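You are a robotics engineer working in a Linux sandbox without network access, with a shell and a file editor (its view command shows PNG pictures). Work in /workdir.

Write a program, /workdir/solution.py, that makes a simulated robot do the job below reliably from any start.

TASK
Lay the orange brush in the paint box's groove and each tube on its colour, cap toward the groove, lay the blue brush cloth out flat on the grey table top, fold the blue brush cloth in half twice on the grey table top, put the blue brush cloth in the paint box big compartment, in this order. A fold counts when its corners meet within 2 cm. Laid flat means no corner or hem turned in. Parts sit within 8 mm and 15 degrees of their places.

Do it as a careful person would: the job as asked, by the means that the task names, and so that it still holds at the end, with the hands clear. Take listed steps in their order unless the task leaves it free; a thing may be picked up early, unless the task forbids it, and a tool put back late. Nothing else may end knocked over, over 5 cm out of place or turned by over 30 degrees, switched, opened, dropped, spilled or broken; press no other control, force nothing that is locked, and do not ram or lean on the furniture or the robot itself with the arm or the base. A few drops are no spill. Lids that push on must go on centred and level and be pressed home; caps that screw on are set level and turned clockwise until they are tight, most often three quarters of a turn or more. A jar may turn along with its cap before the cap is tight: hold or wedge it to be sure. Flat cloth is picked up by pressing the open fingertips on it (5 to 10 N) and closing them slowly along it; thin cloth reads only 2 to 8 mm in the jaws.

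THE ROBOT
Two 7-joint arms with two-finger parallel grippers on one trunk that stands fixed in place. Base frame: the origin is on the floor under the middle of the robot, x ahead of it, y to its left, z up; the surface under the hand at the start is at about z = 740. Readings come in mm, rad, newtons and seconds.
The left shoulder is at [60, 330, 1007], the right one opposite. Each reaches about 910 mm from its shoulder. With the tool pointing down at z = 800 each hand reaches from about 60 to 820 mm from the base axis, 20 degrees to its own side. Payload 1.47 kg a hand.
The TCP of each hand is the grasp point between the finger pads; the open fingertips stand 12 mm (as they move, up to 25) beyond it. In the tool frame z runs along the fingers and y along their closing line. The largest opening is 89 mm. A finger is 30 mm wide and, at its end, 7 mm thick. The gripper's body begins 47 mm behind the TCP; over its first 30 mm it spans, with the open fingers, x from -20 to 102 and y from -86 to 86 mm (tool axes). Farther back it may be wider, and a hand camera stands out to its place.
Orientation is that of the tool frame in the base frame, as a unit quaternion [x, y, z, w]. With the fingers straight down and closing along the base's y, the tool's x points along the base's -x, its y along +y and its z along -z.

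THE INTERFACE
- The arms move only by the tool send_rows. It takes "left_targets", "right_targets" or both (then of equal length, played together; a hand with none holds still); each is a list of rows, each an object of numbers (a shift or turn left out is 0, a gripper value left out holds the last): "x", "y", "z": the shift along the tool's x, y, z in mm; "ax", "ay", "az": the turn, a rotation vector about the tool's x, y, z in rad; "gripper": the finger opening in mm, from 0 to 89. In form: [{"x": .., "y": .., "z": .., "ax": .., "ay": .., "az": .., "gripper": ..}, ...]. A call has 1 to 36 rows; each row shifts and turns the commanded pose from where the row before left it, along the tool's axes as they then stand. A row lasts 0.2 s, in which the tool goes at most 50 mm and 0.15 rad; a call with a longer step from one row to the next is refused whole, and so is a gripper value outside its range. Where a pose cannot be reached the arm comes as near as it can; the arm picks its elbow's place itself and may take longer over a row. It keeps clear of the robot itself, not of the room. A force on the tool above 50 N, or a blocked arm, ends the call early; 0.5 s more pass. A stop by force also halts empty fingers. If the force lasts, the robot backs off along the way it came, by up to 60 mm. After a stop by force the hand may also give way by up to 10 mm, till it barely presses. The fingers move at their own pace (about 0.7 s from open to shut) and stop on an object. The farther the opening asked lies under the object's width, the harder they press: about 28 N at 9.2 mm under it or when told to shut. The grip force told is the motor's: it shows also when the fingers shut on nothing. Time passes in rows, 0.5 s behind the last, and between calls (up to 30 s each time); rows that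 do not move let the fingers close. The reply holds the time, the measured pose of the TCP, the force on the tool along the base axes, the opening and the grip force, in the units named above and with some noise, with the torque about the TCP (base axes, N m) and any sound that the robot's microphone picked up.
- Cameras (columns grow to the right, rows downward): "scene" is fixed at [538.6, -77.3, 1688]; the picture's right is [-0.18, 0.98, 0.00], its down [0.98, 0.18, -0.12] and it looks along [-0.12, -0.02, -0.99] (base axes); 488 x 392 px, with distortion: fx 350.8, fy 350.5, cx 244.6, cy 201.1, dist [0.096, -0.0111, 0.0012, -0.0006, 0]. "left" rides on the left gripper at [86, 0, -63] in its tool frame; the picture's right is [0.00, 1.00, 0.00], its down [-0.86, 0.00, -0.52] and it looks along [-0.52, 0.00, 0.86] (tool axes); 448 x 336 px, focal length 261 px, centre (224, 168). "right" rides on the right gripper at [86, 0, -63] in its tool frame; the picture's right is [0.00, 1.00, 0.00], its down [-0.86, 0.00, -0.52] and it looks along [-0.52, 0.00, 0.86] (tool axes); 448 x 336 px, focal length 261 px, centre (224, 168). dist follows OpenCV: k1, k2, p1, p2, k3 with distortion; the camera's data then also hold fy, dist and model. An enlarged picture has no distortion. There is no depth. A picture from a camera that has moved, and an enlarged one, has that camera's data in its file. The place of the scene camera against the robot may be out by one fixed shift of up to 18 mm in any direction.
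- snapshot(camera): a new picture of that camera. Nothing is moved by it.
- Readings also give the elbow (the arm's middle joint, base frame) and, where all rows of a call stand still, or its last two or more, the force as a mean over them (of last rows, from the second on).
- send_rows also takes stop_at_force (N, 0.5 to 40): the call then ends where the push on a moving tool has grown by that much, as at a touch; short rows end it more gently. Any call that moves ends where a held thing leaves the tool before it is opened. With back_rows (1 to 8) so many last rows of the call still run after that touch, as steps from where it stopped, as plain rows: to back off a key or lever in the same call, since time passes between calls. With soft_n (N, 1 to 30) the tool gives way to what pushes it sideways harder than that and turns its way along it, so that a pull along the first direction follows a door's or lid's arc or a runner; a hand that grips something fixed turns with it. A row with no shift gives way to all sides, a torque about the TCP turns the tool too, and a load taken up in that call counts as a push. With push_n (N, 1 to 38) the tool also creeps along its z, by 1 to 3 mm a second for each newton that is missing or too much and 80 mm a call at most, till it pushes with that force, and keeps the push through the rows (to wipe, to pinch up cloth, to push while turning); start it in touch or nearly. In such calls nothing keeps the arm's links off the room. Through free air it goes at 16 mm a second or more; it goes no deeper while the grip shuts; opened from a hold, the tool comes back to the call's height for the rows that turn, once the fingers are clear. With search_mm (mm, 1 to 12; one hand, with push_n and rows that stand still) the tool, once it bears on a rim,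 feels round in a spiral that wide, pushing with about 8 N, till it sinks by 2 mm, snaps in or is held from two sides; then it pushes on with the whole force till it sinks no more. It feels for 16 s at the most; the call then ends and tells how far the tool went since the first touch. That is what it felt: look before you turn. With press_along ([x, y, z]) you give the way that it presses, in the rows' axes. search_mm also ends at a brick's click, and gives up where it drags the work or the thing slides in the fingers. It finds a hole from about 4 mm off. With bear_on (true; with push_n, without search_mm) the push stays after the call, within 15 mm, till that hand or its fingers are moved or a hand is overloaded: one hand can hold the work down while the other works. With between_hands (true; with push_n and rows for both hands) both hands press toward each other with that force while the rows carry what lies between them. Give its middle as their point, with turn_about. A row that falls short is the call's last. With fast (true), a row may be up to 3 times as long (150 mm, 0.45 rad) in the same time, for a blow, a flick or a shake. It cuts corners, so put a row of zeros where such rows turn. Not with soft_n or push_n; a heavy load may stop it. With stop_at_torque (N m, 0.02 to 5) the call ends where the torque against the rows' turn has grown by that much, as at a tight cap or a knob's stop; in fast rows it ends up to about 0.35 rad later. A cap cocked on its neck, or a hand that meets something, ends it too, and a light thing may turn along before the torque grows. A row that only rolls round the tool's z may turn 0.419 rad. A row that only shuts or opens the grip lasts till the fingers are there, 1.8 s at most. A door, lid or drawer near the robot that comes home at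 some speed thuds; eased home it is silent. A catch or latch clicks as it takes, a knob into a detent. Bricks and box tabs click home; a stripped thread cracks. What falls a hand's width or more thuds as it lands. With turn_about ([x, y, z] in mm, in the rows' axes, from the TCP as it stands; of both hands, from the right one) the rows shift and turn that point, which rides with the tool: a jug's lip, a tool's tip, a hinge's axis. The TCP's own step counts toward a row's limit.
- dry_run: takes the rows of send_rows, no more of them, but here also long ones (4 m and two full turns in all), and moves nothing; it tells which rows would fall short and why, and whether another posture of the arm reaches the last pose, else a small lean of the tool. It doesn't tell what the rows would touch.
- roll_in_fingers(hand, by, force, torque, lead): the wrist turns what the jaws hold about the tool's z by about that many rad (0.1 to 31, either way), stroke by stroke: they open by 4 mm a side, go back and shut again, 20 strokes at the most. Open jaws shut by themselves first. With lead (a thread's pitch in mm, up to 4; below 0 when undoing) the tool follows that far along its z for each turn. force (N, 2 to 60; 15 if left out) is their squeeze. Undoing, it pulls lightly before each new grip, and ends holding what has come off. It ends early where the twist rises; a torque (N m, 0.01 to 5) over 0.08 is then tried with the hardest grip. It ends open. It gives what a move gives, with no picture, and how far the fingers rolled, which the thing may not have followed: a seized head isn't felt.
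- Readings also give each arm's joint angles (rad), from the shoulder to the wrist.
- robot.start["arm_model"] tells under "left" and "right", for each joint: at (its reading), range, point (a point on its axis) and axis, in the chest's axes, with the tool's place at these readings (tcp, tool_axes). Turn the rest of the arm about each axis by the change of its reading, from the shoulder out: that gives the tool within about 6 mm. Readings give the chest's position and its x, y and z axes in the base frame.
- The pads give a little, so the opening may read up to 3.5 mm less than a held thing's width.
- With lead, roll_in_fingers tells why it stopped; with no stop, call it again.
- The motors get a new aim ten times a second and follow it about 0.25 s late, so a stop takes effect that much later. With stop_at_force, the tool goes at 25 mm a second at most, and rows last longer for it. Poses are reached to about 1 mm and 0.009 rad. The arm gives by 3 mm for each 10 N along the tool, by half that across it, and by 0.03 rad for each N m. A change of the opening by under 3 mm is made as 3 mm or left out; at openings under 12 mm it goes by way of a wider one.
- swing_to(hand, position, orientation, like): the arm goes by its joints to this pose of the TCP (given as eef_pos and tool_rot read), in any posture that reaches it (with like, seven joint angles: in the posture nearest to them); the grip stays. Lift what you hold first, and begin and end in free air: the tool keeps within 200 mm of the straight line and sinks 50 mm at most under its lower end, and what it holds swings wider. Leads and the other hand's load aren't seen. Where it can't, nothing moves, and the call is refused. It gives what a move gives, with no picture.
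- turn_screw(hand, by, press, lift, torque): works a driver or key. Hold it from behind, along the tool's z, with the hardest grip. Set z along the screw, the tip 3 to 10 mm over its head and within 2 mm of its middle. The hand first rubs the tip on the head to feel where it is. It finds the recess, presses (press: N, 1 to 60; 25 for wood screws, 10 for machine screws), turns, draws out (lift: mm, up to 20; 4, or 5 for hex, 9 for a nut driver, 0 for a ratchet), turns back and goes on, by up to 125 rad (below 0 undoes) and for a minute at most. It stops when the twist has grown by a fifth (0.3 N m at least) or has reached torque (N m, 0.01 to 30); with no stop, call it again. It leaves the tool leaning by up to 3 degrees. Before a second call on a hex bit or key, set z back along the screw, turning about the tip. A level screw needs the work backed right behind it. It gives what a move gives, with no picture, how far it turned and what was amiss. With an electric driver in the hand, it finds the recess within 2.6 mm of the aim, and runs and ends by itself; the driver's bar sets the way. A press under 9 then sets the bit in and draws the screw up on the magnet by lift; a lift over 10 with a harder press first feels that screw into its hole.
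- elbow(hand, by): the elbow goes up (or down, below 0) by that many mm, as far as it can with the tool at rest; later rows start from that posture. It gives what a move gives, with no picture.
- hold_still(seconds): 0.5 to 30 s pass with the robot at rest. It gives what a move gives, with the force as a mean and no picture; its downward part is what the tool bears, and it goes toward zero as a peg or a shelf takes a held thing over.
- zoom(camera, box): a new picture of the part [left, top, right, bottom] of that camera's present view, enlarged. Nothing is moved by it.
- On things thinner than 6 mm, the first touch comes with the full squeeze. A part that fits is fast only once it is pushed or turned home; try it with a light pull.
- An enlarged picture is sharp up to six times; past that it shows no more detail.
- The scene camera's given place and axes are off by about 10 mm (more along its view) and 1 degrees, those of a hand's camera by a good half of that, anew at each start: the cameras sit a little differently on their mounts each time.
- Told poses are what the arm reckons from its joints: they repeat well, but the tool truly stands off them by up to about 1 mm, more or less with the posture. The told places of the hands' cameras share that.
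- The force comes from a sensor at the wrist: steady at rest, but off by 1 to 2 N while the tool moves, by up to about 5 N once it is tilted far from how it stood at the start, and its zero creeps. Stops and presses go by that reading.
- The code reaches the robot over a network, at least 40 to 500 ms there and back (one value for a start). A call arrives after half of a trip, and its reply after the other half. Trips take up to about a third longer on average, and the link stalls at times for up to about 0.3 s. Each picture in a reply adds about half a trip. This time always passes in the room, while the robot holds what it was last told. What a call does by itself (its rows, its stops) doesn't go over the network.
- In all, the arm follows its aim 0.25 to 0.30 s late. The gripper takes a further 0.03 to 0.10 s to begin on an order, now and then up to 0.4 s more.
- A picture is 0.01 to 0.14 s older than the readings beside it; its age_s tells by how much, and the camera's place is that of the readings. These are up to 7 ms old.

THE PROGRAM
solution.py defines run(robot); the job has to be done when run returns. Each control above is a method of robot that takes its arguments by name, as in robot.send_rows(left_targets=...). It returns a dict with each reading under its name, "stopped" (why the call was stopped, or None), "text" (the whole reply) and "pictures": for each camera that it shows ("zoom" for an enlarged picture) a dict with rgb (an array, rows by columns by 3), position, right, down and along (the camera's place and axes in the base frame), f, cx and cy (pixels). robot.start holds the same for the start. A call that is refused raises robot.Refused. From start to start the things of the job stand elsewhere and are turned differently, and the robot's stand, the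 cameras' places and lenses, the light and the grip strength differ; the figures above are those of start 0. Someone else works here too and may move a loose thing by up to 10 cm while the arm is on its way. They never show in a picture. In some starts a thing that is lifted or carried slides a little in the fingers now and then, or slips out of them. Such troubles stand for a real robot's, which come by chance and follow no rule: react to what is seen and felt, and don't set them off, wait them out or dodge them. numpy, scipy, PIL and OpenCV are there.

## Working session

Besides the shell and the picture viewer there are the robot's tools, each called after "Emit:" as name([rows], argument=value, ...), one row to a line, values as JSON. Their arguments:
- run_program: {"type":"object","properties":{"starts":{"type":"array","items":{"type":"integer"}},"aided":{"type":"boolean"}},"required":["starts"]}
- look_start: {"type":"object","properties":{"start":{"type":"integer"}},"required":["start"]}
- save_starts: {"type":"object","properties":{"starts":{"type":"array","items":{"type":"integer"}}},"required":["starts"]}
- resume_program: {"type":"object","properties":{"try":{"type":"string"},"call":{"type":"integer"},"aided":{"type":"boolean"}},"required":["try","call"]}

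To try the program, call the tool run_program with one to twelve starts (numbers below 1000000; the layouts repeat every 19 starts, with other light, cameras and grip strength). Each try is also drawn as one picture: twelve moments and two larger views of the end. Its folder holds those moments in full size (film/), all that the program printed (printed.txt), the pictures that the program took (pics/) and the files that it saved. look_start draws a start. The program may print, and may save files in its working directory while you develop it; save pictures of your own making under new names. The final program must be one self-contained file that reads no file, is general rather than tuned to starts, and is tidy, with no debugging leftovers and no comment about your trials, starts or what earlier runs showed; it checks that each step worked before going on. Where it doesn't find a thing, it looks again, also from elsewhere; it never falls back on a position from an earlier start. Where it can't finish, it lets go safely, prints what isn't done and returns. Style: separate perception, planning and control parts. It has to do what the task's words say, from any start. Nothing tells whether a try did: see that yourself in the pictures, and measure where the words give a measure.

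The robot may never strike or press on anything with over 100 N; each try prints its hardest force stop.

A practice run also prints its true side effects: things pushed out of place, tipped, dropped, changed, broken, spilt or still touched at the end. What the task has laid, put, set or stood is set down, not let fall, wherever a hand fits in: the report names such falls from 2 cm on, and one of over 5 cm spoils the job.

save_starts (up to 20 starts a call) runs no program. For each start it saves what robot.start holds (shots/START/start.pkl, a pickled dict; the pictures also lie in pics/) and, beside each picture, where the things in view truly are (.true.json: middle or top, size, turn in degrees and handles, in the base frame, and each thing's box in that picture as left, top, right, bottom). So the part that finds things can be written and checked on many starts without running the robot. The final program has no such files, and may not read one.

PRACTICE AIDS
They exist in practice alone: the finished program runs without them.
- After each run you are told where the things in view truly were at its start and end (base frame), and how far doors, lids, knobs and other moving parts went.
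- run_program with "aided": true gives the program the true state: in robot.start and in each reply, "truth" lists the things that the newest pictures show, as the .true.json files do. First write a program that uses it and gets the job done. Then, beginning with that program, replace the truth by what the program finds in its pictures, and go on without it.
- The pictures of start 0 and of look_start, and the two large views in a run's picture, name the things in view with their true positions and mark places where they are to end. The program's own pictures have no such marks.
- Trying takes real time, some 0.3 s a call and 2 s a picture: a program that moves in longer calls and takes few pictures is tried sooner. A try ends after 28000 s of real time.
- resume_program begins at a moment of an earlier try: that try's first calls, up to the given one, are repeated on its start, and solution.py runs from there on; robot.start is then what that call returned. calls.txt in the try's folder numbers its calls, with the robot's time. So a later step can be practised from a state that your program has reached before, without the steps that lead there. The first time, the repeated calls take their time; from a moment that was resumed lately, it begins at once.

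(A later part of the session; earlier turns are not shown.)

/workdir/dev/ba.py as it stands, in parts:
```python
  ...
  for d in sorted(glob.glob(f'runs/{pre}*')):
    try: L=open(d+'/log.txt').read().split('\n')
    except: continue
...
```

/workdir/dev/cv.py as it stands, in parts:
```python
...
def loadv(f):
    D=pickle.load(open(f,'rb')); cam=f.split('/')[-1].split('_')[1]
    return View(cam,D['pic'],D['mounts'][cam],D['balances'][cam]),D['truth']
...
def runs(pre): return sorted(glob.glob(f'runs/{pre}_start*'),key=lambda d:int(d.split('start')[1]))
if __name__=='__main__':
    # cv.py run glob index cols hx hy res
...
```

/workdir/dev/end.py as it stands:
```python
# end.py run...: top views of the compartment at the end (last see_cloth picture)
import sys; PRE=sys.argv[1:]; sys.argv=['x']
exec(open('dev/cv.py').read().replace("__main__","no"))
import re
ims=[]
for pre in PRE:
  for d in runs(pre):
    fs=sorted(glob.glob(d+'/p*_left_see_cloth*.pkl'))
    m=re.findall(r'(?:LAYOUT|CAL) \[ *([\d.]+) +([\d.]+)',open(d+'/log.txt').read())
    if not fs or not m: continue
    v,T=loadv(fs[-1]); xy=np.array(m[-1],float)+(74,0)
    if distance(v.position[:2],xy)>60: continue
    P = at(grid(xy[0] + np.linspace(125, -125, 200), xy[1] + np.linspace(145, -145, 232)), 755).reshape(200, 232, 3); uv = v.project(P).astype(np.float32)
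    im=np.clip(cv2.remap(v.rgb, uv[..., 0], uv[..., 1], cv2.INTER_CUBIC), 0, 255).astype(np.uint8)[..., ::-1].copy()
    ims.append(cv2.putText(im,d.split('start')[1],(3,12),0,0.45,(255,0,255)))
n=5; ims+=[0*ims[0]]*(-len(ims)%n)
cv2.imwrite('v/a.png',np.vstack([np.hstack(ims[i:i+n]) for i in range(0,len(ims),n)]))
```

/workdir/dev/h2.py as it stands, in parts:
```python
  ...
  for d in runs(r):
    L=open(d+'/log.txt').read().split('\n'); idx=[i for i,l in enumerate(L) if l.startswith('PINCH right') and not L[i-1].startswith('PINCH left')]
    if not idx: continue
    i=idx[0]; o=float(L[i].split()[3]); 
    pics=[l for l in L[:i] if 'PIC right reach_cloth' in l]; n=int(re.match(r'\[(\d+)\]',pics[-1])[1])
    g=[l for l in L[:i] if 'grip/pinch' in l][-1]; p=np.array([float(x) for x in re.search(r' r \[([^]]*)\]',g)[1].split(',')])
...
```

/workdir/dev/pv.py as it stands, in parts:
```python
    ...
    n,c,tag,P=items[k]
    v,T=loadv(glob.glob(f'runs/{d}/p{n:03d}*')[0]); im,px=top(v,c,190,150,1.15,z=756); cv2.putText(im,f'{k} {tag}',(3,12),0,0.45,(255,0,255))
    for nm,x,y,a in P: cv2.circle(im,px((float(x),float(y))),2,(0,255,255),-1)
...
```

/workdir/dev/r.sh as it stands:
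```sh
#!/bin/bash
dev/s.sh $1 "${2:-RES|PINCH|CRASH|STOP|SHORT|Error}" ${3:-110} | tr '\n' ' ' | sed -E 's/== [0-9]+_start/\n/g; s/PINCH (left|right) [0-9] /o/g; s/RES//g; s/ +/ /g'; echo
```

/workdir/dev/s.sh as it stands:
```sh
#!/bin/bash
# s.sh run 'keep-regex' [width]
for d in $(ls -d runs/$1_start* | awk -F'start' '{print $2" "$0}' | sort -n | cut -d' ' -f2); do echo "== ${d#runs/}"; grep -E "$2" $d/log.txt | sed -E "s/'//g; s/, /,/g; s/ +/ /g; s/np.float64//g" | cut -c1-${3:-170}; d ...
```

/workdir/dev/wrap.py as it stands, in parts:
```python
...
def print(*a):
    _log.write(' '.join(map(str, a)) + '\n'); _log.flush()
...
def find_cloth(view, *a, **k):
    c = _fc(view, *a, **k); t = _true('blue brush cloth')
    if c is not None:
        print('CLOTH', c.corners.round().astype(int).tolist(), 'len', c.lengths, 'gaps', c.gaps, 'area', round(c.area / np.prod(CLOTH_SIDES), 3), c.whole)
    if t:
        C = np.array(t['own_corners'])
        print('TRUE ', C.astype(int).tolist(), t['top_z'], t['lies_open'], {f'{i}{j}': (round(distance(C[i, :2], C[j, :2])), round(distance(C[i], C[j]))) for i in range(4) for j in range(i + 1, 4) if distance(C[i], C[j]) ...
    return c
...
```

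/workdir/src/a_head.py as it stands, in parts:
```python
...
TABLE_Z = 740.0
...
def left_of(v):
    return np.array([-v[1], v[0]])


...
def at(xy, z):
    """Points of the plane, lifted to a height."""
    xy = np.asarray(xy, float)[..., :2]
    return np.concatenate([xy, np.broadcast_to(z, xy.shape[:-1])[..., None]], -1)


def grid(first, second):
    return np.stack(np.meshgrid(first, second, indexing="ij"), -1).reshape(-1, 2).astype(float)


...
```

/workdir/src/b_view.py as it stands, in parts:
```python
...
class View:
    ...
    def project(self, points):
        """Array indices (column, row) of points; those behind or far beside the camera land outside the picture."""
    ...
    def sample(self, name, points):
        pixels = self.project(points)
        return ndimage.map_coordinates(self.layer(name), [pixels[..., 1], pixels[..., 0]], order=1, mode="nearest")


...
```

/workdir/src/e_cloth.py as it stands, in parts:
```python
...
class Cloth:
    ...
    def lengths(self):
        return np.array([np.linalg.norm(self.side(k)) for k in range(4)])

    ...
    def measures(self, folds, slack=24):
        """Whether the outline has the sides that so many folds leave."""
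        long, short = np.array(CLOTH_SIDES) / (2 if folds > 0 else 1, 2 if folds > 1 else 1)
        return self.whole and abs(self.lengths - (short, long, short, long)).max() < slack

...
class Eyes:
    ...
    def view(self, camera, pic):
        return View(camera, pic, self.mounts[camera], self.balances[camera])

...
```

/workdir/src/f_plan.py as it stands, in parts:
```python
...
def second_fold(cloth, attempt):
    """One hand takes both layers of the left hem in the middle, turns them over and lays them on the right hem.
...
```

Emit:
run_program(starts=[397,398,399,400,401,402,403,404,405,406,407,408])

```text
start 397: the program ran to its end; ended at 756 s after 289 calls; force stops 0; side effects: none; picture: runs/088_start397/film.png
truly, at the start (base frame, mm): white small tube middle [548.0, 246.0, 754.0], turned -90.0 degrees; yellow small tube middle [444.0, 114.0, 754.0], turned 90.0 degrees; red small tube middle [548.0, 114.0, 754.0], turned 90.0 degrees; green small tube middle [444.0, 246.0, 754.0], turned -90.0 degrees; blue small tube middle [496.0, 114.0, 754.0], turned 90.0 degrees; black small tube middle [496.0, 246.0, 754.0], turned -90.0 degrees; blue brush cloth middle [733.0, 133.0, 746.0], its own corners [[574.0, 307.0, 747.0], [538.0, 23.0, 742.0], [893.0, -35.0, 741.0], [923.0, 266.0, 741.0]], 100% lying open; grey table top top [572.0, -270.0, 740.0], turned 90.0 degrees; paint box big compartment top [512.0, 180.0, 746.0], turned -90.0 degrees; canvas key middle [493.0, 419.0, 759.0], turned -180.0 degrees; canvas key middle [441.0, 419.0, 759.0], turned -180.0 degrees; canvas key middle [389.0, 419.0, 759.0], turned -180.0 degrees; canvas key middle [493.0, 499.0, 759.0], turned 180.0 degrees; key rest middle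 [415.0, 455.0, 748.0], turned -90.0 degrees; canvas key middle [441.0, 499.0, 759.0], turned 180.0 degrees; canvas key middle [337.0, 419.0, 759.0], turned -180.0 degrees
truly, at the end (base frame, mm): white small tube middle [327.0, 288.0, 754.0], turned -4.0 degrees; yellow small tube middle [326.0, 245.0, 754.0], turned 0.0 degrees; red small tube middle [325.0, 202.0, 754.0], turned -1.0 degrees; green small tube middle [324.0, 160.0, 754.0], turned 0.0 degrees; blue small tube middle [324.0, 116.0, 754.0], turned 0.0 degrees; black small tube middle [325.0, 73.0, 754.0], turned 0.0 degrees; orange brush middle [398.0, 180.0, 752.0], turned -90.0 degrees; blue brush cloth middle [509.0, 154.0, 753.0], its own corners [[565.0, 71.0, 752.0], [562.0, 53.0, 747.0], [562.0, 52.0, 749.0], [562.0, 62.0, 750.0]], 27% lying open; grey table top top [572.0, -270.0, 740.0], turned 90.0 degrees; paint box big compartment top [512.0, 180.0, 746.0], turned -90.0 degrees; canvas key middle [337.0, 499.0, 759.0], turned 180.0 degrees; canvas key middle [389.0, 499.0, 759.0], turned 180.0 degrees; canvas key middle [441.0, 499.0, 759.0], turned 180.0 degrees; folded t-shirt middle [385.0, -693.0, 771.0], turned -89.0 degrees; canvas key middle [337.0, 419.0, 759.0], turned -180.0 degrees; canvas key middle [389.0, 419.0, 759.0], turned -180.0 degrees

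start 398: the program ran to its end; ended at 485 s after 191 calls; force stops 0; side effects: none; picture: runs/088_start398/film.png
truly, at the start (base frame, mm): white small tube middle [548.0, 196.0, 754.0], turned -90.0 degrees; yellow small tube middle [444.0, 64.0, 754.0], turned 90.0 degrees; red small tube middle [548.0, 64.0, 754.0], turned 90.0 degrees; green small tube middle [444.0, 196.0, 754.0], turned -90.0 degrees; blue small tube middle [496.0, 64.0, 754.0], turned 90.0 degrees; black small tube middle [496.0, 196.0, 754.0], turned -90.0 degrees; blue brush cloth middle [724.0, 151.0, 747.0], its own corners [[533.0, 292.0, 759.0], [552.0, 0.0, 768.0], [908.0, 11.0, 741.0], [888.0, 313.0, 741.0]], 100% lying open; grey table top top [572.0, -320.0, 740.0], turned 90.0 degrees; paint box big compartment top [512.0, 130.0, 746.0], turned -90.0 degrees; canvas key middle [389.0, 369.0, 759.0], turned -180.0 degrees; canvas key middle [441.0, 369.0, 759.0], turned -180.0 degrees; canvas key middle [337.0, 369.0, 759.0], turned -180.0 degrees; paint box middle [438.0, 130.0, 753.0], turned -90.0 degrees; canvas key middle [493.0, 369.0, 759.0], turned -180.0 degrees; key rest middle [415.0, 405.0, 748.0], turned -90.0 degrees; canvas key middle [389.0, 449.0, 759.0], turned 180.0 degrees
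truly, at the end (base frame, mm): white small tube middle [325.0, 236.0, 754.0], turned -3.0 degrees; yellow small tube middle [324.0, 196.0, 754.0], turned 1.0 degrees; red small tube middle [325.0, 151.0, 754.0], turned 1.0 degrees; green small tube middle [325.0, 107.0, 754.0], turned 0.0 degrees; blue small tube middle [326.0, 64.0, 754.0], turned 0.0 degrees; black small tube middle [323.0, 24.0, 754.0], turned 3.0 degrees; orange brush middle [398.0, 126.0, 752.0], turned -90.0 degrees; blue brush cloth middle [518.0, 132.0, 752.0], its own corners [[594.0, 63.0, 752.0], [605.0, 56.0, 747.0], [607.0, 55.0, 749.0], [593.0, 61.0, 750.0]], 28% lying open; grey table top top [572.0, -320.0, 740.0], turned 90.0 degrees; paint box big compartment top [512.0, 130.0, 746.0], turned -90.0 degrees; canvas key middle [337.0, 449.0, 759.0], turned 180.0 degrees; canvas key middle [389.0, 449.0, 759.0], turned 180.0 degrees; canvas key middle [441.0, 449.0, 759.0], turned 180.0 degrees; long stretcher bar middle [275.0, 710.0, 757.0], turned 90.0 degrees; folded t-shirt middle [385.0, -743.0, 771.0], turned -89.0 degrees; canvas key middle [337.0, 369.0, 759.0], turned -180.0 degrees

start 399: the program ran to its end; ended at 440 s after 187 calls; force stops 0; side effects: none; picture: runs/088_start399/film.png
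truly, at the start (base frame, mm): white small tube middle [548.0, 146.0, 754.0], turned -90.0 degrees; yellow small tube middle [444.0, 14.0, 754.0], turned 90.0 degrees; red small tube middle [548.0, 15.0, 754.0], turned 90.0 degrees; green small tube middle [444.0, 146.0, 754.0], turned -90.0 degrees; blue small tube middle [496.0, 14.0, 754.0], turned 90.0 degrees; black small tube middle [496.0, 146.0, 754.0], turned -90.0 degrees; blue brush cloth middle [714.0, 22.0, 747.0], its own corners [[559.0, 201.0, 751.0], [513.0, -79.0, 741.0], [867.0, -151.0, 741.0], [907.0, 149.0, 741.0]], 100% lying open; grey table top top [573.0, -370.0, 740.0], turned 90.0 degrees; paint box big compartment top [512.0, 80.0, 746.0], turned -90.0 degrees; canvas key middle [441.0, 319.0, 759.0], turned -180.0 degrees; canvas key middle [389.0, 319.0, 759.0], turned -180.0 degrees; paint box middle [438.0, 80.0, 753.0], turned -90.0 degrees; canvas key middle [493.0, 319.0, 759.0], turned -180.0 degrees; canvas key middle [337.0, 319.0, 759.0], turned -180.0 degrees; key rest middle [415.0, 355.0, 748.0], turned -90.0 degrees; canvas key middle [441.0, 399.0, 759.0], turned -180.0 degrees
truly, at the end (base frame, mm): white small tube middle [323.0, 185.0, 754.0], turned -3.0 degrees; yellow small tube middle [325.0, 148.0, 754.0], turned 2.0 degrees; red small tube middle [326.0, 102.0, 754.0], turned 0.0 degrees; green small tube middle [324.0, 59.0, 754.0], turned 0.0 degrees; blue small tube middle [325.0, 18.0, 754.0], turned 4.0 degrees; black small tube middle [324.0, -24.0, 754.0], turned 5.0 degrees; orange brush middle [397.0, 78.0, 752.0], turned -90.0 degrees; blue brush cloth middle [517.0, 71.0, 752.0], its own corners [[592.0, -10.0, 752.0], [589.0, -15.0, 747.0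], [589.0, -15.0, 749.0], [583.0, -19.0, 750.0]], 27% lying open; grey table top top [573.0, -370.0, 740.0], turned 90.0 degrees; paint box big compartment top [512.0, 80.0, 746.0], turned -90.0 degrees; long stretcher bar middle [275.0, 660.0, 757.0], turned 90.0 degrees; canvas key middle [337.0, 399.0, 759.0], turned -180.0 degrees; canvas key middle [389.0, 399.0, 759.0], turned -180.0 degrees; canvas key middle [441.0, 399.0, 759.0], turned -180.0 degrees; canvas key middle [493.0, 399.0, 759.0], turned -180.0 degrees; folded t-shirt middle [385.0, -793.0, 771.0], turned -89.0 degrees

start 400: the program ran to its end; ended at 497 s after 186 calls; force stops 0; side effects: none; picture: runs/088_start400/film.png
truly, at the start (base frame, mm): white small tube middle [548.0, 246.0, 754.0], turned -90.0 degrees; yellow small tube middle [444.0, 114.0, 754.0], turned 90.0 degrees; red small tube middle [548.0, 115.0, 754.0], turned 90.0 degrees; green small tube middle [444.0, 246.0, 754.0], turned -90.0 degrees; blue small tube middle [496.0, 114.0, 754.0], turned 90.0 degrees; black small tube middle [496.0, 246.0, 754.0], turned -90.0 degrees; orange brush middle [589.0, 181.0, 752.0], turned -90.0 degrees; blue brush cloth middle [754.0, 211.0, 745.0], its own corners [[567.0, 351.0, 741.0], [580.0, 63.0, 752.0], [932.0, 63.0, 741.0], [927.0, 365.0, 741.0]], 100% lying open; grey table top top [573.0, -270.0, 740.0], turned 90.0 degrees; paint box big compartment top [512.0, 180.0, 746.0], turned -90.0 degrees; canvas key middle [441.0, 419.0, 759.0], turned -180.0 degrees; canvas key middle [389.0, 419.0, 759.0], turned -180.0 degrees; canvas key middle [493.0, 419.0, 759.0], turned -180.0 degrees; canvas key middle [337.0, 419.0, 759.0], turned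 -180.0 degrees; key rest middle [415.0, 455.0, 748.0], turned -90.0 degrees; canvas key middle [441.0, 499.0, 759.0], turned -180.0 degrees
truly, at the end (base frame, mm): white small tube middle [327.0, 288.0, 754.0], turned -4.0 degrees; yellow small tube middle [326.0, 245.0, 754.0], turned -1.0 degrees; red small tube middle [326.0, 203.0, 754.0], turned 1.0 degrees; green small tube middle [325.0, 163.0, 754.0], turned 1.0 degrees; blue small tube middle [325.0, 121.0, 754.0], turned 5.0 degrees; black small tube middle [323.0, 78.0, 754.0], turned 5.0 degrees; orange brush middle [399.0, 177.0, 752.0], turned -90.0 degrees; blue brush cloth middle [512.0, 183.0, 753.0], its own corners [[588.0, 110.0, 755.0], [593.0, 104.0, 747.0], [593.0, 103.0, 749.0], [584.0, 106.0, 750.0]], 26% lying open; grey table top top [573.0, -270.0, 740.0], turned 90.0 degrees; paint box big compartment top [512.0, 181.0, 746.0], turned -90.0 degrees; canvas key middle [337.0, 499.0, 759.0], turned -180.0 degrees; canvas key middle [389.0, 499.0, 759.0], turned -180.0 degrees; folded t-shirt middle [385.0, -693.0, 771.0], turned -89.0 degrees; canvas key middle [441.0, 499.0, 759.0], turned -180.0 degrees; canvas key middle [337.0, 419.0, 759.0], turned -180.0 degrees; canvas key middle [389.0, 419.0, 759.0], turned -180.0 degrees

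start 401: the program ran to its end; ended at 441 s after 176 calls; force stops 0; side effects: none; picture: runs/088_start401/film.png
truly, at the start (base frame, mm): white small tube middle [548.0, 246.0, 754.0], turned -90.0 degrees; yellow small tube middle [444.0, 114.0, 754.0], turned 90.0 degrees; red small tube middle [548.0, 115.0, 754.0], turned 90.0 degrees; green small tube middle [444.0, 246.0, 754.0], turned -90.0 degrees; blue small tube middle [496.0, 114.0, 754.0], turned 90.0 degrees; black small tube middle [496.0, 246.0, 754.0], turned -90.0 degrees; orange brush middle [589.0, 181.0, 752.0], turned -90.0 degrees; blue brush cloth middle [725.0, 130.0, 746.0], its own corners [[531.0, 264.0, 764.0], [553.0, -23.0, 741.0], [915.0, -2.0, 741.0], [882.0, 299.0, 741.0]], 100% lying open; grey table top top [573.0, -270.0, 740.0], turned 90.0 degrees; paint box big compartment top [512.0, 180.0, 746.0], turned -90.0 degrees; canvas key middle [441.0, 419.0, 759.0], turned -180.0 degrees; canvas key middle [389.0, 419.0, 759.0], turned -180.0 degrees; canvas key middle [493.0, 419.0, 759.0], turned -180.0 degrees; canvas key middle [337.0, 419.0, 759.0], turned -180.0 degrees; key rest middle [415.0, 455.0, 748.0], turned -90.0 degrees; paint box middle [438.0, 180.0, 753.0], turned -90.0 degrees
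truly, at the end (base frame, mm): white small tube middle [326.0, 286.0, 754.0], turned -3.0 degrees; yellow small tube middle [323.0, 245.0, 754.0], turned -1.0 degrees; red small tube middle [325.0, 201.0, 754.0], turned 0.0 degrees; green small tube middle [326.0, 160.0, 754.0], turned 1.0 degrees; blue small tube middle [324.0, 114.0, 754.0], turned -1.0 degrees; black small tube middle [326.0, 75.0, 754.0], turned 4.0 degrees; orange brush middle [397.0, 176.0, 752.0], turned -90.0 degrees; blue brush cloth middle [487.0, -226.0, 747.0], its own corners [[575.0, -288.0, 746.0], [567.0, -296.0, 741.0], [572.0, -290.0, 742.0], [564.0, -314.0, 746.0]], 27% lying open; grey table top top [573.0, -270.0, 740.0], turned 90.0 degrees; paint box big compartment top [512.0, 180.0, 746.0], turned -90.0 degrees; canvas key middle [337.0, 499.0, 759.0], turned -180.0 degrees; canvas key middle [389.0, 499.0, 759.0], turned -180.0 degrees; canvas key middle [441.0, 499.0, 759.0], turned -180.0 degrees; folded t-shirt middle [385.0, -693.0, 771.0], turned -89.0 degrees; canvas key middle [337.0, 419.0, 759.0], turned -180.0 degrees; canvas key middle [389.0, 419.0, 759.0], turned -180.0 degrees

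start 402: the program ran to its end; ended at 425 s after 179 calls; force stops 0; side effects: none; picture: runs/088_start402/film.png
truly, at the start (base frame, mm): white small tube middle [548.0, 296.0, 754.0], turned -90.0 degrees; yellow small tube middle [444.0, 164.0, 754.0], turned 90.0 degrees; red small tube middle [548.0, 165.0, 754.0], turned 90.0 degrees; green small tube middle [444.0, 296.0, 754.0], turned -90.0 degrees; blue small tube middle [496.0, 164.0, 754.0], turned 90.0 degrees; black small tube middle [496.0, 296.0, 754.0], turned -90.0 degrees; orange brush middle [589.0, 231.0, 752.0], turned -90.0 degrees; blue brush cloth middle [763.0, 214.0, 745.0], its own corners [[576.0, 348.0, 747.0], [597.0, 60.0, 741.0], [928.0, 82.0, 741.0], [923.0, 381.0, 741.0]], 99% lying open; grey table top top [573.0, -220.0, 740.0], turned 90.0 degrees; paint box big compartment top [512.0, 230.0, 746.0], turned -90.0 degrees; canvas key middle [389.0, 469.0, 759.0], turned -180.0 degrees; canvas key middle [441.0, 469.0, 759.0], turned -180.0 degrees; canvas key middle [337.0, 469.0, 759.0], turned -180.0 degrees; canvas key middle [493.0, 469.0, 759.0], turned -180.0 degrees; key rest middle [415.0, 505.0, 748.0], turned -90.0 degrees; canvas key middle [389.0, 549.0, 759.0], turned -180.0 degrees
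truly, at the end (base frame, mm): white small tube middle [324.0, 334.0, 754.0], turned -4.0 degrees; yellow small tube middle [324.0, 295.0, 754.0], turned 1.0 degrees; red small tube middle [325.0, 252.0, 754.0], turned 0.0 degrees; green small tube middle [325.0, 208.0, 754.0], turned 0.0 degrees; blue small tube middle [325.0, 168.0, 754.0], turned 5.0 degrees; black small tube middle [324.0, 125.0, 754.0], turned 4.0 degrees; orange brush middle [397.0, 227.0, 752.0], turned -90.0 degrees; blue brush cloth middle [511.0, 230.0, 752.0], its own corners [[589.0, 159.0, 753.0], [594.0, 150.0, 747.0], [592.0, 151.0, 749.0], [584.0, 155.0, 750.0]], 27% lying open; grey table top top [573.0, -220.0, 740.0], turned 90.0 degrees; paint box big compartment top [512.0, 230.0, 746.0], turned -90.0 degrees; canvas key middle [337.0, 549.0, 759.0], turned -180.0 degrees; folded t-shirt middle [385.0, -643.0, 771.0], turned -89.0 degrees; canvas key middle [389.0, 549.0, 759.0], turned -180.0 degrees; canvas key middle [337.0, 469.0, 759.0], turned -180.0 degrees; canvas key middle [389.0, 469.0, 759.0], turned -180.0 degrees; folded t-shirt middle [394.0, -638.0, 750.0], turned -91.0 degrees

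start 403: the program ran to its end; ended at 556 s after 225 calls; force stops 0; side effects: none; picture: runs/088_start403/film.png
truly, at the start (base frame, mm): white small tube middle [548.0, 246.0, 754.0], turned -90.0 degrees; yellow small tube middle [444.0, 114.0, 754.0], turned 90.0 degrees; red small tube middle [548.0, 115.0, 754.0], turned 90.0 degrees; green small tube middle [444.0, 246.0, 754.0], turned -90.0 degrees; blue small tube middle [496.0, 114.0, 754.0], turned 90.0 degrees; black small tube middle [496.0, 246.0, 754.0], turned -90.0 degrees; blue brush cloth middle [736.0, 174.0, 746.0], its own corners [[571.0, 346.0, 761.0], [543.0, 53.0, 766.0], [896.0, 6.0, 741.0], [926.0, 307.0, 741.0]], 100% lying open; grey table top top [573.0, -270.0, 740.0], turned 90.0 degrees; paint box big compartment top [512.0, 180.0, 746.0], turned -90.0 degrees; canvas key middle [493.0, 419.0, 759.0], turned -180.0 degrees; canvas key middle [441.0, 419.0, 759.0], turned -180.0 degrees; canvas key middle [493.0, 499.0, 759.0], turned -180.0 degrees; canvas key middle [441.0, 499.0, 759.0], turned -180.0 degrees; canvas key middle [389.0, 419.0, 759.0], turned -180.0 degrees; key rest middle [415.0, 455.0, 748.0], turned -90.0 degrees; canvas key middle [389.0, 499.0, 759.0], turned -180.0 degrees
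truly, at the end (base frame, mm): white small tube middle [324.0, 286.0, 754.0], turned -3.0 degrees; yellow small tube middle [324.0, 247.0, 754.0], turned 0.0 degrees; red small tube middle [324.0, 203.0, 754.0], turned 1.0 degrees; green small tube middle [325.0, 161.0, 754.0], turned 1.0 degrees; blue small tube middle [322.0, 117.0, 754.0], turned 4.0 degrees; black small tube middle [325.0, 76.0, 754.0], turned 5.0 degrees; orange brush middle [398.0, 176.0, 752.0], turned -90.0 degrees; blue brush cloth middle [510.0, 184.0, 753.0], its own corners [[591.0, 114.0, 750.0], [591.0, 113.0, 747.0], [591.0, 111.0, 749.0], [507.0, 163.0, 749.0]], 26% lying open; grey table top top [573.0, -270.0, 740.0], turned 90.0 degrees; paint box big compartment top [512.0, 181.0, 746.0], turned -90.0 degrees; canvas key middle [337.0, 499.0, 759.0], turned -180.0 degrees; canvas key middle [389.0, 499.0, 759.0], turned -180.0 degrees; canvas key middle [441.0, 499.0, 759.0], turned -180.0 degrees; folded t-shirt middle [385.0, -693.0, 771.0], turned -89.0 degrees; canvas key middle [337.0, 419.0, 759.0], turned -180.0 degrees; canvas key middle [389.0, 419.0, 759.0], turned -180.0 degrees

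start 404: the program ran to its end; ended at 509 s after 181 calls; force stops 0; side effects: none; picture: runs/088_start404/film.png
truly, at the start (base frame, mm): white small tube middle [548.0, 246.0, 754.0], turned -90.0 degrees; yellow small tube middle [444.0, 114.0, 754.0], turned 90.0 degrees; red small tube middle [548.0, 115.0, 754.0], turned 90.0 degrees; green small tube middle [444.0, 246.0, 754.0], turned -90.0 degrees; blue small tube middle [496.0, 114.0, 754.0], turned 90.0 degrees; black small tube middle [496.0, 246.0, 754.0], turned -90.0 degrees; orange brush middle [589.0, 181.0, 752.0], turned -90.0 degrees; blue brush cloth middle [745.0, 186.0, 745.0], its own corners [[542.0, 306.0, 762.0], [589.0, 16.0, 757.0], [943.0, 66.0, 741.0], [894.0, 364.0, 741.0]], 100% lying open; grey table top top [573.0, -270.0, 740.0], turned 90.0 degrees; paint box big compartment top [512.0, 180.0, 746.0], turned -90.0 degrees; canvas key middle [389.0, 419.0, 759.0], turned -180.0 degrees; canvas key middle [441.0, 419.0, 759.0], turned -180.0 degrees; canvas key middle [337.0, 419.0, 759.0], turned -180.0 degrees; canvas key middle [493.0, 419.0, 759.0], turned -180.0 degrees; key rest middle [415.0, 455.0, 748.0], turned -90.0 degrees; paint box middle [438.0, 180.0, 753.0], turned -90.0 degrees
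truly, at the end (base frame, mm): white small tube middle [326.0, 287.0, 754.0], turned -4.0 degrees; yellow small tube middle [326.0, 247.0, 754.0], turned 0.0 degrees; red small tube middle [326.0, 202.0, 754.0], turned 0.0 degrees; green small tube middle [325.0, 158.0, 754.0], turned 0.0 degrees; blue small tube middle [325.0, 119.0, 754.0], turned 2.0 degrees; black small tube middle [322.0, 78.0, 754.0], turned 5.0 degrees; orange brush middle [399.0, 180.0, 752.0], turned -90.0 degrees; blue brush cloth middle [517.0, 189.0, 752.0], its own corners [[596.0, 122.0, 753.0], [608.0, 117.0, 747.0], [609.0, 117.0, 749.0], [594.0, 119.0, 750.0]], 28% lying open; grey table top top [573.0, -270.0, 740.0], turned 90.0 degrees; paint box big compartment top [512.0, 181.0, 746.0], turned -90.0 degrees; canvas key middle [337.0, 499.0, 759.0], turned -180.0 degrees; canvas key middle [389.0, 499.0, 759.0], turned -180.0 degrees; canvas key middle [441.0, 499.0, 759.0], turned -180.0 degrees; folded t-shirt middle [385.0, -693.0, 771.0], turned -89.0 degrees; canvas key middle [337.0, 419.0, 759.0], turned -180.0 degrees; canvas key middle [389.0, 419.0, 759.0], turned -180.0 degrees

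start 405: the program ran to its end; ended at 444 s after 181 calls; force stops 0; side effects: none; picture: runs/088_start405/film.png
truly, at the start (base frame, mm): white small tube middle [548.0, 246.0, 754.0], turned -90.0 degrees; yellow small tube middle [444.0, 114.0, 754.0], turned 90.0 degrees; red small tube middle [548.0, 114.0, 754.0], turned 90.0 degrees; green small tube middle [444.0, 246.0, 754.0], turned -90.0 degrees; blue small tube middle [496.0, 114.0, 754.0], turned 90.0 degrees; black small tube middle [496.0, 246.0, 754.0], turned -90.0 degrees; blue brush cloth middle [738.0, 120.0, 745.0], its own corners [[575.0, 291.0, 748.0], [542.0, 3.0, 741.0], [900.0, -44.0, 741.0], [925.0, 257.0, 741.0]], 100% lying open; grey table top top [573.0, -270.0, 740.0], turned 90.0 degrees; paint box big compartment top [512.0, 180.0, 746.0], turned -90.0 degrees; canvas key middle [389.0, 419.0, 759.0], turned -180.0 degrees; canvas key middle [337.0, 419.0, 759.0], turned -180.0 degrees; paint box middle [438.0, 180.0, 753.0], turned -90.0 degrees; canvas key middle [441.0, 419.0, 759.0], turned -180.0 degrees; canvas key middle [493.0, 419.0, 759.0], turned -180.0 degrees; key rest middle [415.0, 455.0, 748.0], turned -90.0 degrees; canvas key middle [389.0, 499.0, 759.0], turned 180.0 degrees
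truly, at the end (base frame, mm): white small tube middle [325.0, 287.0, 754.0], turned -5.0 degrees; yellow small tube middle [325.0, 244.0, 754.0], turned -1.0 degrees; red small tube middle [325.0, 202.0, 754.0], turned 0.0 degrees; green small tube middle [324.0, 159.0, 754.0], turned 0.0 degrees; blue small tube middle [324.0, 115.0, 754.0], turned -1.0 degrees; black small tube middle [324.0, 76.0, 754.0], turned 3.0 degrees; orange brush middle [398.0, 179.0, 752.0], turned -90.0 degrees; blue brush cloth middle [511.0, 178.0, 752.0], its own corners [[591.0, 106.0, 753.0], [590.0, 97.0, 747.0], [590.0, 100.0, 749.0], [588.0, 99.0, 750.0]], 26% lying open; grey table top top [573.0, -270.0, 740.0], turned 90.0 degrees; paint box big compartment top [512.0, 180.0, 746.0], turned -90.0 degrees; canvas key middle [389.0, 499.0, 759.0], turned 180.0 degrees; canvas key middle [441.0, 499.0, 759.0], turned 180.0 degrees; folded t-shirt middle [385.0, -693.0, 771.0], turned -89.0 degrees; canvas key middle [337.0, 419.0, 759.0], turned -180.0 degrees; canvas key middle [389.0, 419.0, 759.0], turned -180.0 degrees; key rest middle [415.0, 455.0, 748.0], turned -90.0 degrees

start 406: the program ran to its end; ended at 477 s after 182 calls; force stops 0; side effects: none; picture: runs/088_start406/film.png
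truly, at the start (base frame, mm): white small tube middle [548.0, 246.0, 754.0], turned -90.0 degrees; yellow small tube middle [444.0, 114.0, 754.0], turned 90.0 degrees; red small tube middle [548.0, 114.0, 754.0], turned 90.0 degrees; green small tube middle [444.0, 246.0, 754.0], turned -90.0 degrees; blue small tube middle [496.0, 114.0, 754.0], turned 90.0 degrees; black small tube middle [496.0, 246.0, 754.0], turned -90.0 degrees; orange brush middle [589.0, 180.0, 752.0], turned -90.0 degrees; blue brush cloth middle [762.0, 202.0, 745.0], its own corners [[553.0, 308.0, 766.0], [617.0, 20.0, 754.0], [949.0, 104.0, 762.0], [902.0, 383.0, 741.0]], 98% lying open; grey table top top [572.0, -270.0, 740.0], turned 90.0 degrees; paint box big compartment top [512.0, 180.0, 746.0], turned -90.0 degrees; canvas key middle [493.0, 419.0, 759.0], turned -180.0 degrees; canvas key middle [441.0, 419.0, 759.0], turned -180.0 degrees; canvas key middle [389.0, 419.0, 759.0], turned -180.0 degrees; key rest middle [415.0, 455.0, 748.0], turned -90.0 degrees; canvas key middle [493.0, 499.0, 759.0], turned 180.0 degrees; canvas key middle [441.0, 499.0, 759.0], turned 180.0 degrees
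truly, at the end (base frame, mm): white small tube middle [324.0, 285.0, 754.0], turned -3.0 degrees; yellow small tube middle [324.0, 243.0, 754.0], turned -3.0 degrees; red small tube middle [322.0, 198.0, 754.0], turned -1.0 degrees; green small tube middle [325.0, 159.0, 754.0], turned 1.0 degrees; blue small tube middle [324.0, 115.0, 754.0], turned -1.0 degrees; black small tube middle [326.0, 74.0, 754.0], turned 5.0 degrees; orange brush middle [398.0, 176.0, 752.0], turned -90.0 degrees; blue brush cloth middle [514.0, 182.0, 751.0], its own corners [[594.0, 113.0, 753.0], [600.0, 104.0, 747.0], [597.0, 106.0, 749.0], [590.0, 110.0, 750.0]], 27% lying open; grey table top top [572.0, -270.0, 740.0], turned 90.0 degrees; paint box big compartment top [512.0, 180.0, 746.0], turned -90.0 degrees; canvas key middle [337.0, 499.0, 759.0], turned 180.0 degrees; canvas key middle [389.0, 499.0, 759.0], turned 180.0 degrees; folded t-shirt middle [385.0, -693.0, 771.0], turned -89.0 degrees; canvas key middle [441.0, 499.0, 759.0], turned 180.0 degrees; canvas key middle [337.0, 419.0, 759.0], turned -180.0 degrees; canvas key middle [389.0, 419.0, 759.0], turned -180.0 degrees

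start 407: the program ran to its end; ended at 715 s after 284 calls; force stops 0; side effects: none; picture: runs/088_start407/film.png
truly, at the start (base frame, mm): white small tube middle [548.0, 296.0, 754.0], turned -90.0 degrees; yellow small tube middle [444.0, 164.0, 754.0], turned 90.0 degrees; red small tube middle [548.0, 165.0, 754.0], turned 90.0 degrees; green small tube middle [444.0, 296.0, 754.0], turned -90.0 degrees; blue small tube middle [496.0, 164.0, 754.0], turned 90.0 degrees; black small tube middle [496.0, 296.0, 754.0], turned -90.0 degrees; orange brush middle [589.0, 231.0, 752.0], turned -90.0 degrees; blue brush cloth middle [721.0, 164.0, 746.0], its own corners [[532.0, 304.0, 771.0], [544.0, 17.0, 741.0], [907.0, 26.0, 741.0], [884.0, 328.0, 741.0]], 100% lying open; grey table top top [573.0, -220.0, 740.0], turned 90.0 degrees; paint box big compartment top [512.0, 230.0, 746.0], turned -90.0 degrees; paint box middle [438.0, 230.0, 753.0], turned -90.0 degrees; canvas key middle [441.0, 469.0, 759.0], turned -180.0 degrees; canvas key middle [389.0, 469.0, 759.0], turned -180.0 degrees; canvas key middle [493.0, 469.0, 759.0], turned -180.0 degrees; canvas key middle [337.0, 469.0, 759.0], turned -180.0 degrees; key rest middle [415.0, 505.0, 748.0], turned -90.0 degrees
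truly, at the end (base frame, mm): white small tube middle [325.0, 335.0, 754.0], turned -5.0 degrees; yellow small tube middle [323.0, 293.0, 754.0], turned -1.0 degrees; red small tube middle [322.0, 249.0, 754.0], turned -2.0 degrees; green small tube middle [322.0, 208.0, 754.0], turned 2.0 degrees; blue small tube middle [324.0, 162.0, 754.0], turned -2.0 degrees; black small tube middle [324.0, 126.0, 754.0], turned 3.0 degrees; orange brush middle [397.0, 230.0, 752.0], turned -90.0 degrees; blue brush cloth middle [513.0, 227.0, 753.0], its own corners [[592.0, 155.0, 753.0], [583.0, 145.0, 747.0], [585.0, 149.0, 748.0], [577.0, 131.0, 749.0]], 27% lying open; grey table top top [573.0, -220.0, 740.0], turned 90.0 degrees; paint box big compartment top [512.0, 230.0, 746.0], turned -90.0 degrees; canvas key middle [337.0, 549.0, 759.0], turned -180.0 degrees; canvas key middle [389.0, 549.0, 759.0], turned -180.0 degrees; folded t-shirt middle [385.0, -643.0, 771.0], turned -89.0 degrees; canvas key middle [337.0, 469.0, 759.0], turned -180.0 degrees; canvas key middle [389.0, 469.0, 759.0], turned -180.0 degrees; canvas key middle [441.0, 549.0, 759.0], turned -180.0 degrees

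start 408: the program ran to its end; ended at 541 s after 222 calls; force stops 0; side effects: none; picture: runs/088_start408/film.png
truly, at the start (base frame, mm): white small tube middle [548.0, 246.0, 754.0], turned -90.0 degrees; yellow small tube middle [444.0, 114.0, 754.0], turned 90.0 degrees; red small tube middle [548.0, 115.0, 754.0], turned 90.0 degrees; green small tube middle [444.0, 246.0, 754.0], turned -90.0 degrees; blue small tube middle [496.0, 114.0, 754.0], turned 90.0 degrees; black small tube middle [496.0, 246.0, 754.0], turned -90.0 degrees; blue brush cloth middle [726.0, 151.0, 746.0], its own corners [[528.0, 278.0, 756.0], [560.0, -6.0, 741.0], [920.0, 25.0, 741.0], [879.0, 325.0, 741.0]], 100% lying open; grey table top top [573.0, -270.0, 740.0], turned 90.0 degrees; paint box big compartment top [512.0, 180.0, 746.0], turned -90.0 degrees; canvas key middle [441.0, 419.0, 759.0], turned -180.0 degrees; canvas key middle [389.0, 419.0, 759.0], turned -180.0 degrees; canvas key middle [493.0, 419.0, 759.0], turned -180.0 degrees; canvas key middle [337.0, 419.0, 759.0], turned -180.0 degrees; key rest middle [415.0, 455.0, 748.0], turned -90.0 degrees; canvas key middle [441.0, 499.0, 759.0], turned -180.0 degrees; canvas key middle [389.0, 499.0, 759.0], turned -180.0 degrees
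truly, at the end (base frame, mm): white small tube middle [324.0, 289.0, 754.0], turned -5.0 degrees; yellow small tube middle [323.0, 246.0, 754.0], turned -2.0 degrees; red small tube middle [322.0, 203.0, 754.0], turned 0.0 degrees; green small tube middle [323.0, 161.0, 754.0], turned 0.0 degrees; blue small tube middle [323.0, 117.0, 754.0], turned 0.0 degrees; black small tube middle [323.0, 79.0, 754.0], turned 3.0 degrees; orange brush middle [398.0, 180.0, 752.0], turned -90.0 degrees; blue brush cloth middle [511.0, 189.0, 753.0], its own corners [[596.0, 122.0, 752.0], [598.0, 124.0, 747.0], [598.0, 119.0, 749.0], [600.0, 123.0, 750.0]], 26% lying open; grey table top top [573.0, -270.0, 740.0], turned 90.0 degrees; paint box big compartment top [512.0, 182.0, 746.0], turned -90.0 degrees; canvas key middle [337.0, 499.0, 759.0], turned -180.0 degrees; canvas key middle [389.0, 499.0, 759.0], turned -180.0 degrees; folded t-shirt middle [385.0, -693.0, 771.0], turned -89.0 degrees; canvas key middle [441.0, 499.0, 759.0], turned -180.0 degrees; canvas key middle [337.0, 419.0, 759.0], turned -180.0 degrees; canvas key middle [389.0, 419.0, 759.0], turned -180.0 degrees
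```

```bash
cd /workdir && dev/r.sh 088 'PINCH|NOTE|CRASH|Stopped|held thing|Done' 60; python dev/end.py 088 && echo ok
```

```text
397 STOP stopped in row 3 (left hand): the held thing left the o2.5 True o2.5 True NOTE lopsided left o2.8 True o2.5 True NOTE lopsided left o2.5 True o2.8 True NOTE higher 12.9 12.0 o12.0 False o6.7 True o12.9 True Stopped: the cloth does not lie folded in the compartment. N 
398 o3.2 True o3.2 True o6.0 True o4.8 True Done. 
399 o2.4 True o2.4 True o6.5 True o12.8 True Done. 
400 o2.5 True o2.5 True o6.5 True o4.0 True Done. 
401 STOP stopped in row 3 (left hand): the held thing left the o2.4 True o2.4 True NOTE higher 12.0 3.6 o3.6 True Stopped: the fold has not come out true. Not done: folding i 
402 o2.4 True o2.4 True o6.5 True o4.4 True Done. 
403 o2.3 True o2.3 True NOTE lopsided left o2.3 True o2.3 True o3.3 True o4.3 True Done. 
404 o2.3 True o2.3 True o6.5 True o4.3 True Done. 
405 o2.3 True o2.3 True o6.1 True o4.1 True Done. 
406 o2.4 True o2.4 True o6.4 True o4.0 True Done. 
407 STOP stopped in row 10 (left hand): the held thing left the o2.4 True o2.4 True NOTE lopsided left o2.4 True o2.8 True NOTE lopsided left o2.8 True o2.4 True NOTE higher 12.4 3.2 o3.2 True o4.4 True Done. 
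408 o2.4 True o2.4 True NOTE lopsided left o2.4 True o2.4 True o3.2 True o4.4 True Done. 
ok
```

```bash
cd /workdir && cat dev/cv.py | head -30; cat > dev/hem2.py <<'E'
import sys, glob; PRE = sys.argv[1:]; sys.argv = ['x']
exec(open('dev/cv.py').read().replace("__main__", "no"))
import re
R = []
for pre in PRE:
  for d in runs(pre):
    L = open(d + '/log.txt').read().split('\n')
    i = next((i for i, l in enumerate(L) if l.startswith('PINCH right') and not L[i - 1].startswith('PINCH left')), None)
    if i is None: continue
    o = float(L[i].split()[3]); m = re.match(r'NOTE higher (\S+)', L[i - 2])
    if m: o = float(m[1])
    n = [int(re.match(r'\[(\d+)', l)[1]) for l in L[:i] if 'PIC right reach' in l][-1]; k = [int(re.match(r'\[(\d+)', l)[1]) for l in L[:i] if 'see_cloth' in l and 'PIC' in l][-1]
    v0, _ = loadv(glob.glob(f'{d}/p{k:03d}*')[0]); v, T = loadv(glob.glob(f'{d}/p{n:03d}*')[0]); c = find_cloth(v0, v0.position[:2], 400)
    if not c.measures(1): continue
    p = second_fold(c, 0)['right'].pinch; outs = np.arange(30, 80, 0.25)
    def hem(view, s):
        a = view.sample('cloth', at(p.held + s * left_of(p.inward) - outs[:, None] * p.inward, TABLE_Z + 1.5)); return outs[np.argmax(np.cumsum(a - 0.5))] + 3
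    retry = sum('lopsided' in l for l in L)
    P = at(p.held + grid(np.linspace(75, -75, 150), np.linspace(80, -10, 90)) @ np.array([left_of(p.inward), -p.inward]), TABLE_Z + 2).reshape(150, 90, 3); uv = v.project(P).astype(np.float32)
    im = np.clip(cv2.remap(v.rgb, uv[..., 0], uv[..., 1], cv2.INTER_CUBIC), 0, 255).astype(np.uint8)[..., ::-1].copy()
    R.append((o, d[5:8] + '_' + d[-3:], retry, [hem(v, s) for s in (-40, -15, 0, 15, 40)], hem(v0, 0), c.lengths.round().astype(int).tolist(), im))
R.sort(key=lambda r: r[0])
for r in R: print(r[0], r[1], r[2], ' '.join(f'{x:.1f}' for x in r[3]), f'far {r[4]:.1f}', *r[5][2:])
E
python dev/hem2.py 066 077 086 087 088
```

```text
import sys,glob,pickle
exec(''.join(open(f).read() for f in sorted(glob.glob('src/[a-e]_*.py'))))
from PIL import Image
def loadv(f):
    D=pickle.load(open(f,'rb')); cam=f.split('/')[-1].split('_')[1]
    return View(cam,D['pic'],D['mounts'][cam],D['balances'][cam]),D['truth']
def top(v,c,hx,hy,res=1.0,z=743,gain=True):
    xs=np.arange(c[0]+hx,c[0]-hx,-res); ys=np.arange(c[1]+hy,c[1]-hy,-res)
    P=at(grid(xs,ys),z).reshape(len(xs),len(ys),3); uv=v.project(P).astype(np.float32)
    im=cv2.remap(v.rgb,uv[...,0],uv[...,1],cv2.INTER_CUBIC)
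    return np.ascontiguousarray(np.clip(im,0,255).astype(np.uint8)),lambda p:(int((c[1]+hy-p[1])/res),int((c[0]+hx-p[0])/res))
def sheet(ims,cols,out='v/a.png'):
    h=min(i.shape[0] for i in ims); w=min(i.shape[1] for i in ims); ims=[i[:h,:w] for i in ims]
    while len(ims)%cols: ims.append(ims[0]*0)
    Image.fromarray(np.vstack([np.hstack(ims[i:i+cols]) for i in range(0,len(ims),cols)])).save(out)
def runs(pre): return sorted(glob.glob(f'runs/{pre}_start*'),key=lambda d:int(d.split('start')[1]))
if __name__=='__main__':
    # cv.py run glob index cols hx hy res
    pre,g,k,cols,hx,hy,res=sys.argv[1:8]; ims=[]
    for d in runs(pre):
        fs=sorted(glob.glob(d+'/p*_'+g+'.pkl'))
        try: f=fs[int(k)]
        except IndexError: continue
        v,T=loadv(f); t=[x for x in T or [] if x['name']=='blue brush cloth']; c=find_cloth(v,v.position[:2],400)
        if c is None: continue
        im,px=top(v,c.centre,int(hx),int(hy),float(res))
        for p in c.corners: cv2.circle(im,px(p),2,(255,0,255),-1)
        for i,p in enumerate(t[0]['own_corners'] if t else []): cv2.circle(im,px(p),2,[(255,0,0),(0,160,0),(255,255,0),(0,0,0)][i],-1)
        cv2.putText(im,d.split('start')[1],(3,12),0,0.45,(255,0,255)); ims.append(im)
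    sheet(ims,int(cols))Traceback (most recent call last):
  File "/workdir/dev/hem2.py", line 15, in <module>
    p = second_fold(c, 0)['right'].pinch; outs = np.arange(30, 80, 0.25)
        ^^^^^^^^^^^
NameError: name 'second_fold' is not defined
```

```bash
cd /workdir && sed -i "s/^import re$/import re; exec(open('src\/f_plan.py').read())/" dev/hem2.py && python dev/hem2.py 066 077 086 087 088
```

```text
3.2 066_369 0 52.5 53.0 53.5 54.5 56.8 far 55.2 312 177
3.2 088_408 1 53.2 53.8 54.5 55.8 59.0 far 54.0 314 178
3.3 087_395 1 49.5 50.2 51.8 53.8 57.8 far 51.5 316 172
3.3 088_403 1 52.0 52.5 53.2 54.8 57.8 far 53.5 314 178
3.6 086_373 1 50.2 51.0 51.8 53.0 55.8 far 54.0 314 177
5.1 077_316 1 52.0 52.8 53.8 55.2 59.0 far 53.0 312 177
5.6 086_378 1 53.0 53.2 54.0 55.5 58.2 far 52.5 311 177
5.9 066_370 0 51.2 51.5 51.8 53.0 55.2 far 53.8 310 177
5.9 077_371 0 50.8 50.8 51.5 52.8 55.8 far 53.2 307 178
5.9 086_366 0 52.5 52.8 53.2 54.5 57.2 far 52.8 310 178
5.9 086_383 0 52.8 52.5 53.2 53.5 56.2 far 53.5 306 177
5.9 087_386 2 54.5 54.2 54.5 55.5 58.0 far 53.8 308 178
5.9 087_388 0 55.8 56.2 56.5 57.2 60.0 far 53.5 309 177
5.9 087_392 0 51.2 51.0 51.2 52.0 54.0 far 53.5 305 178
6.0 077_312 0 53.8 53.5 54.2 55.0 57.5 far 52.5 308 178
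6.0 077_315 1 53.5 53.5 53.5 54.2 56.8 far 53.2 307 177
6.0 077_361 1 53.5 53.5 54.2 55.2 58.2 far 53.0 309 178
6.0 077_367 0 53.5 53.8 54.2 55.0 57.2 far 54.0 304 176
6.0 086_361 0 54.0 53.8 54.2 55.0 57.5 far 53.5 308 178
6.0 086_367 1 52.0 52.0 52.2 53.2 55.5 far 53.2 309 176
6.0 087_387 0 49.2 49.2 50.0 51.0 53.8 far 52.0 306 178
6.0 087_391 2 53.5 53.8 54.2 55.0 58.0 far 52.8 309 179
6.0 087_393 0 52.2 52.2 53.0 53.2 55.8 far 53.0 308 178
6.0 088_398 0 54.0 53.8 54.2 55.2 57.5 far 53.5 308 177
6.1 066_372 0 53.5 53.5 53.8 54.2 56.8 far 53.2 307 176
6.1 087_389 0 53.0 53.0 53.5 54.5 57.0 far 54.0 308 177
6.1 088_405 0 51.8 51.5 52.0 52.8 55.2 far 53.0 306 177
6.3 077_343 0 52.0 52.0 52.5 53.5 55.8 far 52.0 305 177
6.3 077_368 0 51.0 50.8 51.2 51.8 54.0 far 54.0 305 177
6.3 086_371 0 51.2 51.0 51.0 52.0 53.8 far 53.8 305 177
6.3 087_390 0 54.5 54.2 54.2 55.5 58.0 far 54.5 305 176
6.4 066_362 0 52.2 52.2 52.5 53.5 55.8 far 53.5 306 176
6.4 066_364 0 53.2 53.5 54.2 55.2 57.8 far 53.0 308 175
6.4 077_348 0 51.2 50.5 50.5 51.2 53.2 far 52.2 304 169
6.4 077_362 0 51.5 51.5 52.0 53.0 55.5 far 52.5 308 178
6.4 077_364 0 54.2 54.0 54.5 55.5 57.8 far 53.5 306 177
6.4 087_385 0 53.0 53.0 53.5 54.8 57.5 far 52.5 306 178
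6.4 087_394 0 49.5 49.2 49.5 50.0 52.0 far 52.8 305 177
6.4 088_406 0 54.0 53.8 54.0 54.8 57.0 far 53.0 305 177
6.5 066_363 0 52.2 52.5 52.8 53.8 56.2 far 53.2 310 177
6.5 066_365 0 49.2 49.0 49.5 50.5 53.0 far 52.8 310 178
6.5 066_366 0 53.2 53.0 53.5 54.2 56.5 far 52.8 306 175
6.5 086_375 0 50.8 51.0 51.2 51.8 54.5 far 53.5 309 178
6.5 088_399 0 52.8 52.2 53.0 53.8 55.8 far 53.0 305 178
6.5 088_400 0 51.0 50.8 51.2 52.2 55.0 far 53.5 308 178
6.5 088_402 0 52.5 52.5 53.0 54.0 56.2 far 53.2 306 178
6.5 088_404 0 51.5 51.5 52.0 52.8 55.5 far 53.5 307 179
6.8 077_328 0 51.2 51.5 51.5 53.0 55.5 far 53.0 306 177
6.8 087_396 0 52.8 53.2 53.8 55.0 57.8 far 52.2 308 179
11.5 066_371 0 50.8 50.2 50.5 51.2 53.2 far 52.5 308 175
12.0 066_361 0 54.2 54.5 55.0 56.0 58.2 far 53.5 310 176
12.0 088_401 0 52.2 51.5 51.8 52.8 55.2 far 52.8 308 174
12.4 088_407 2 53.0 52.5 52.8 53.8 56.0 far 52.5 311 177
12.7 066_367 0 52.2 53.0 53.5 54.8 57.2 far 54.0 309 176
12.9 088_397 2 54.2 53.8 54.0 55.0 57.2 far 52.0 309 176
```

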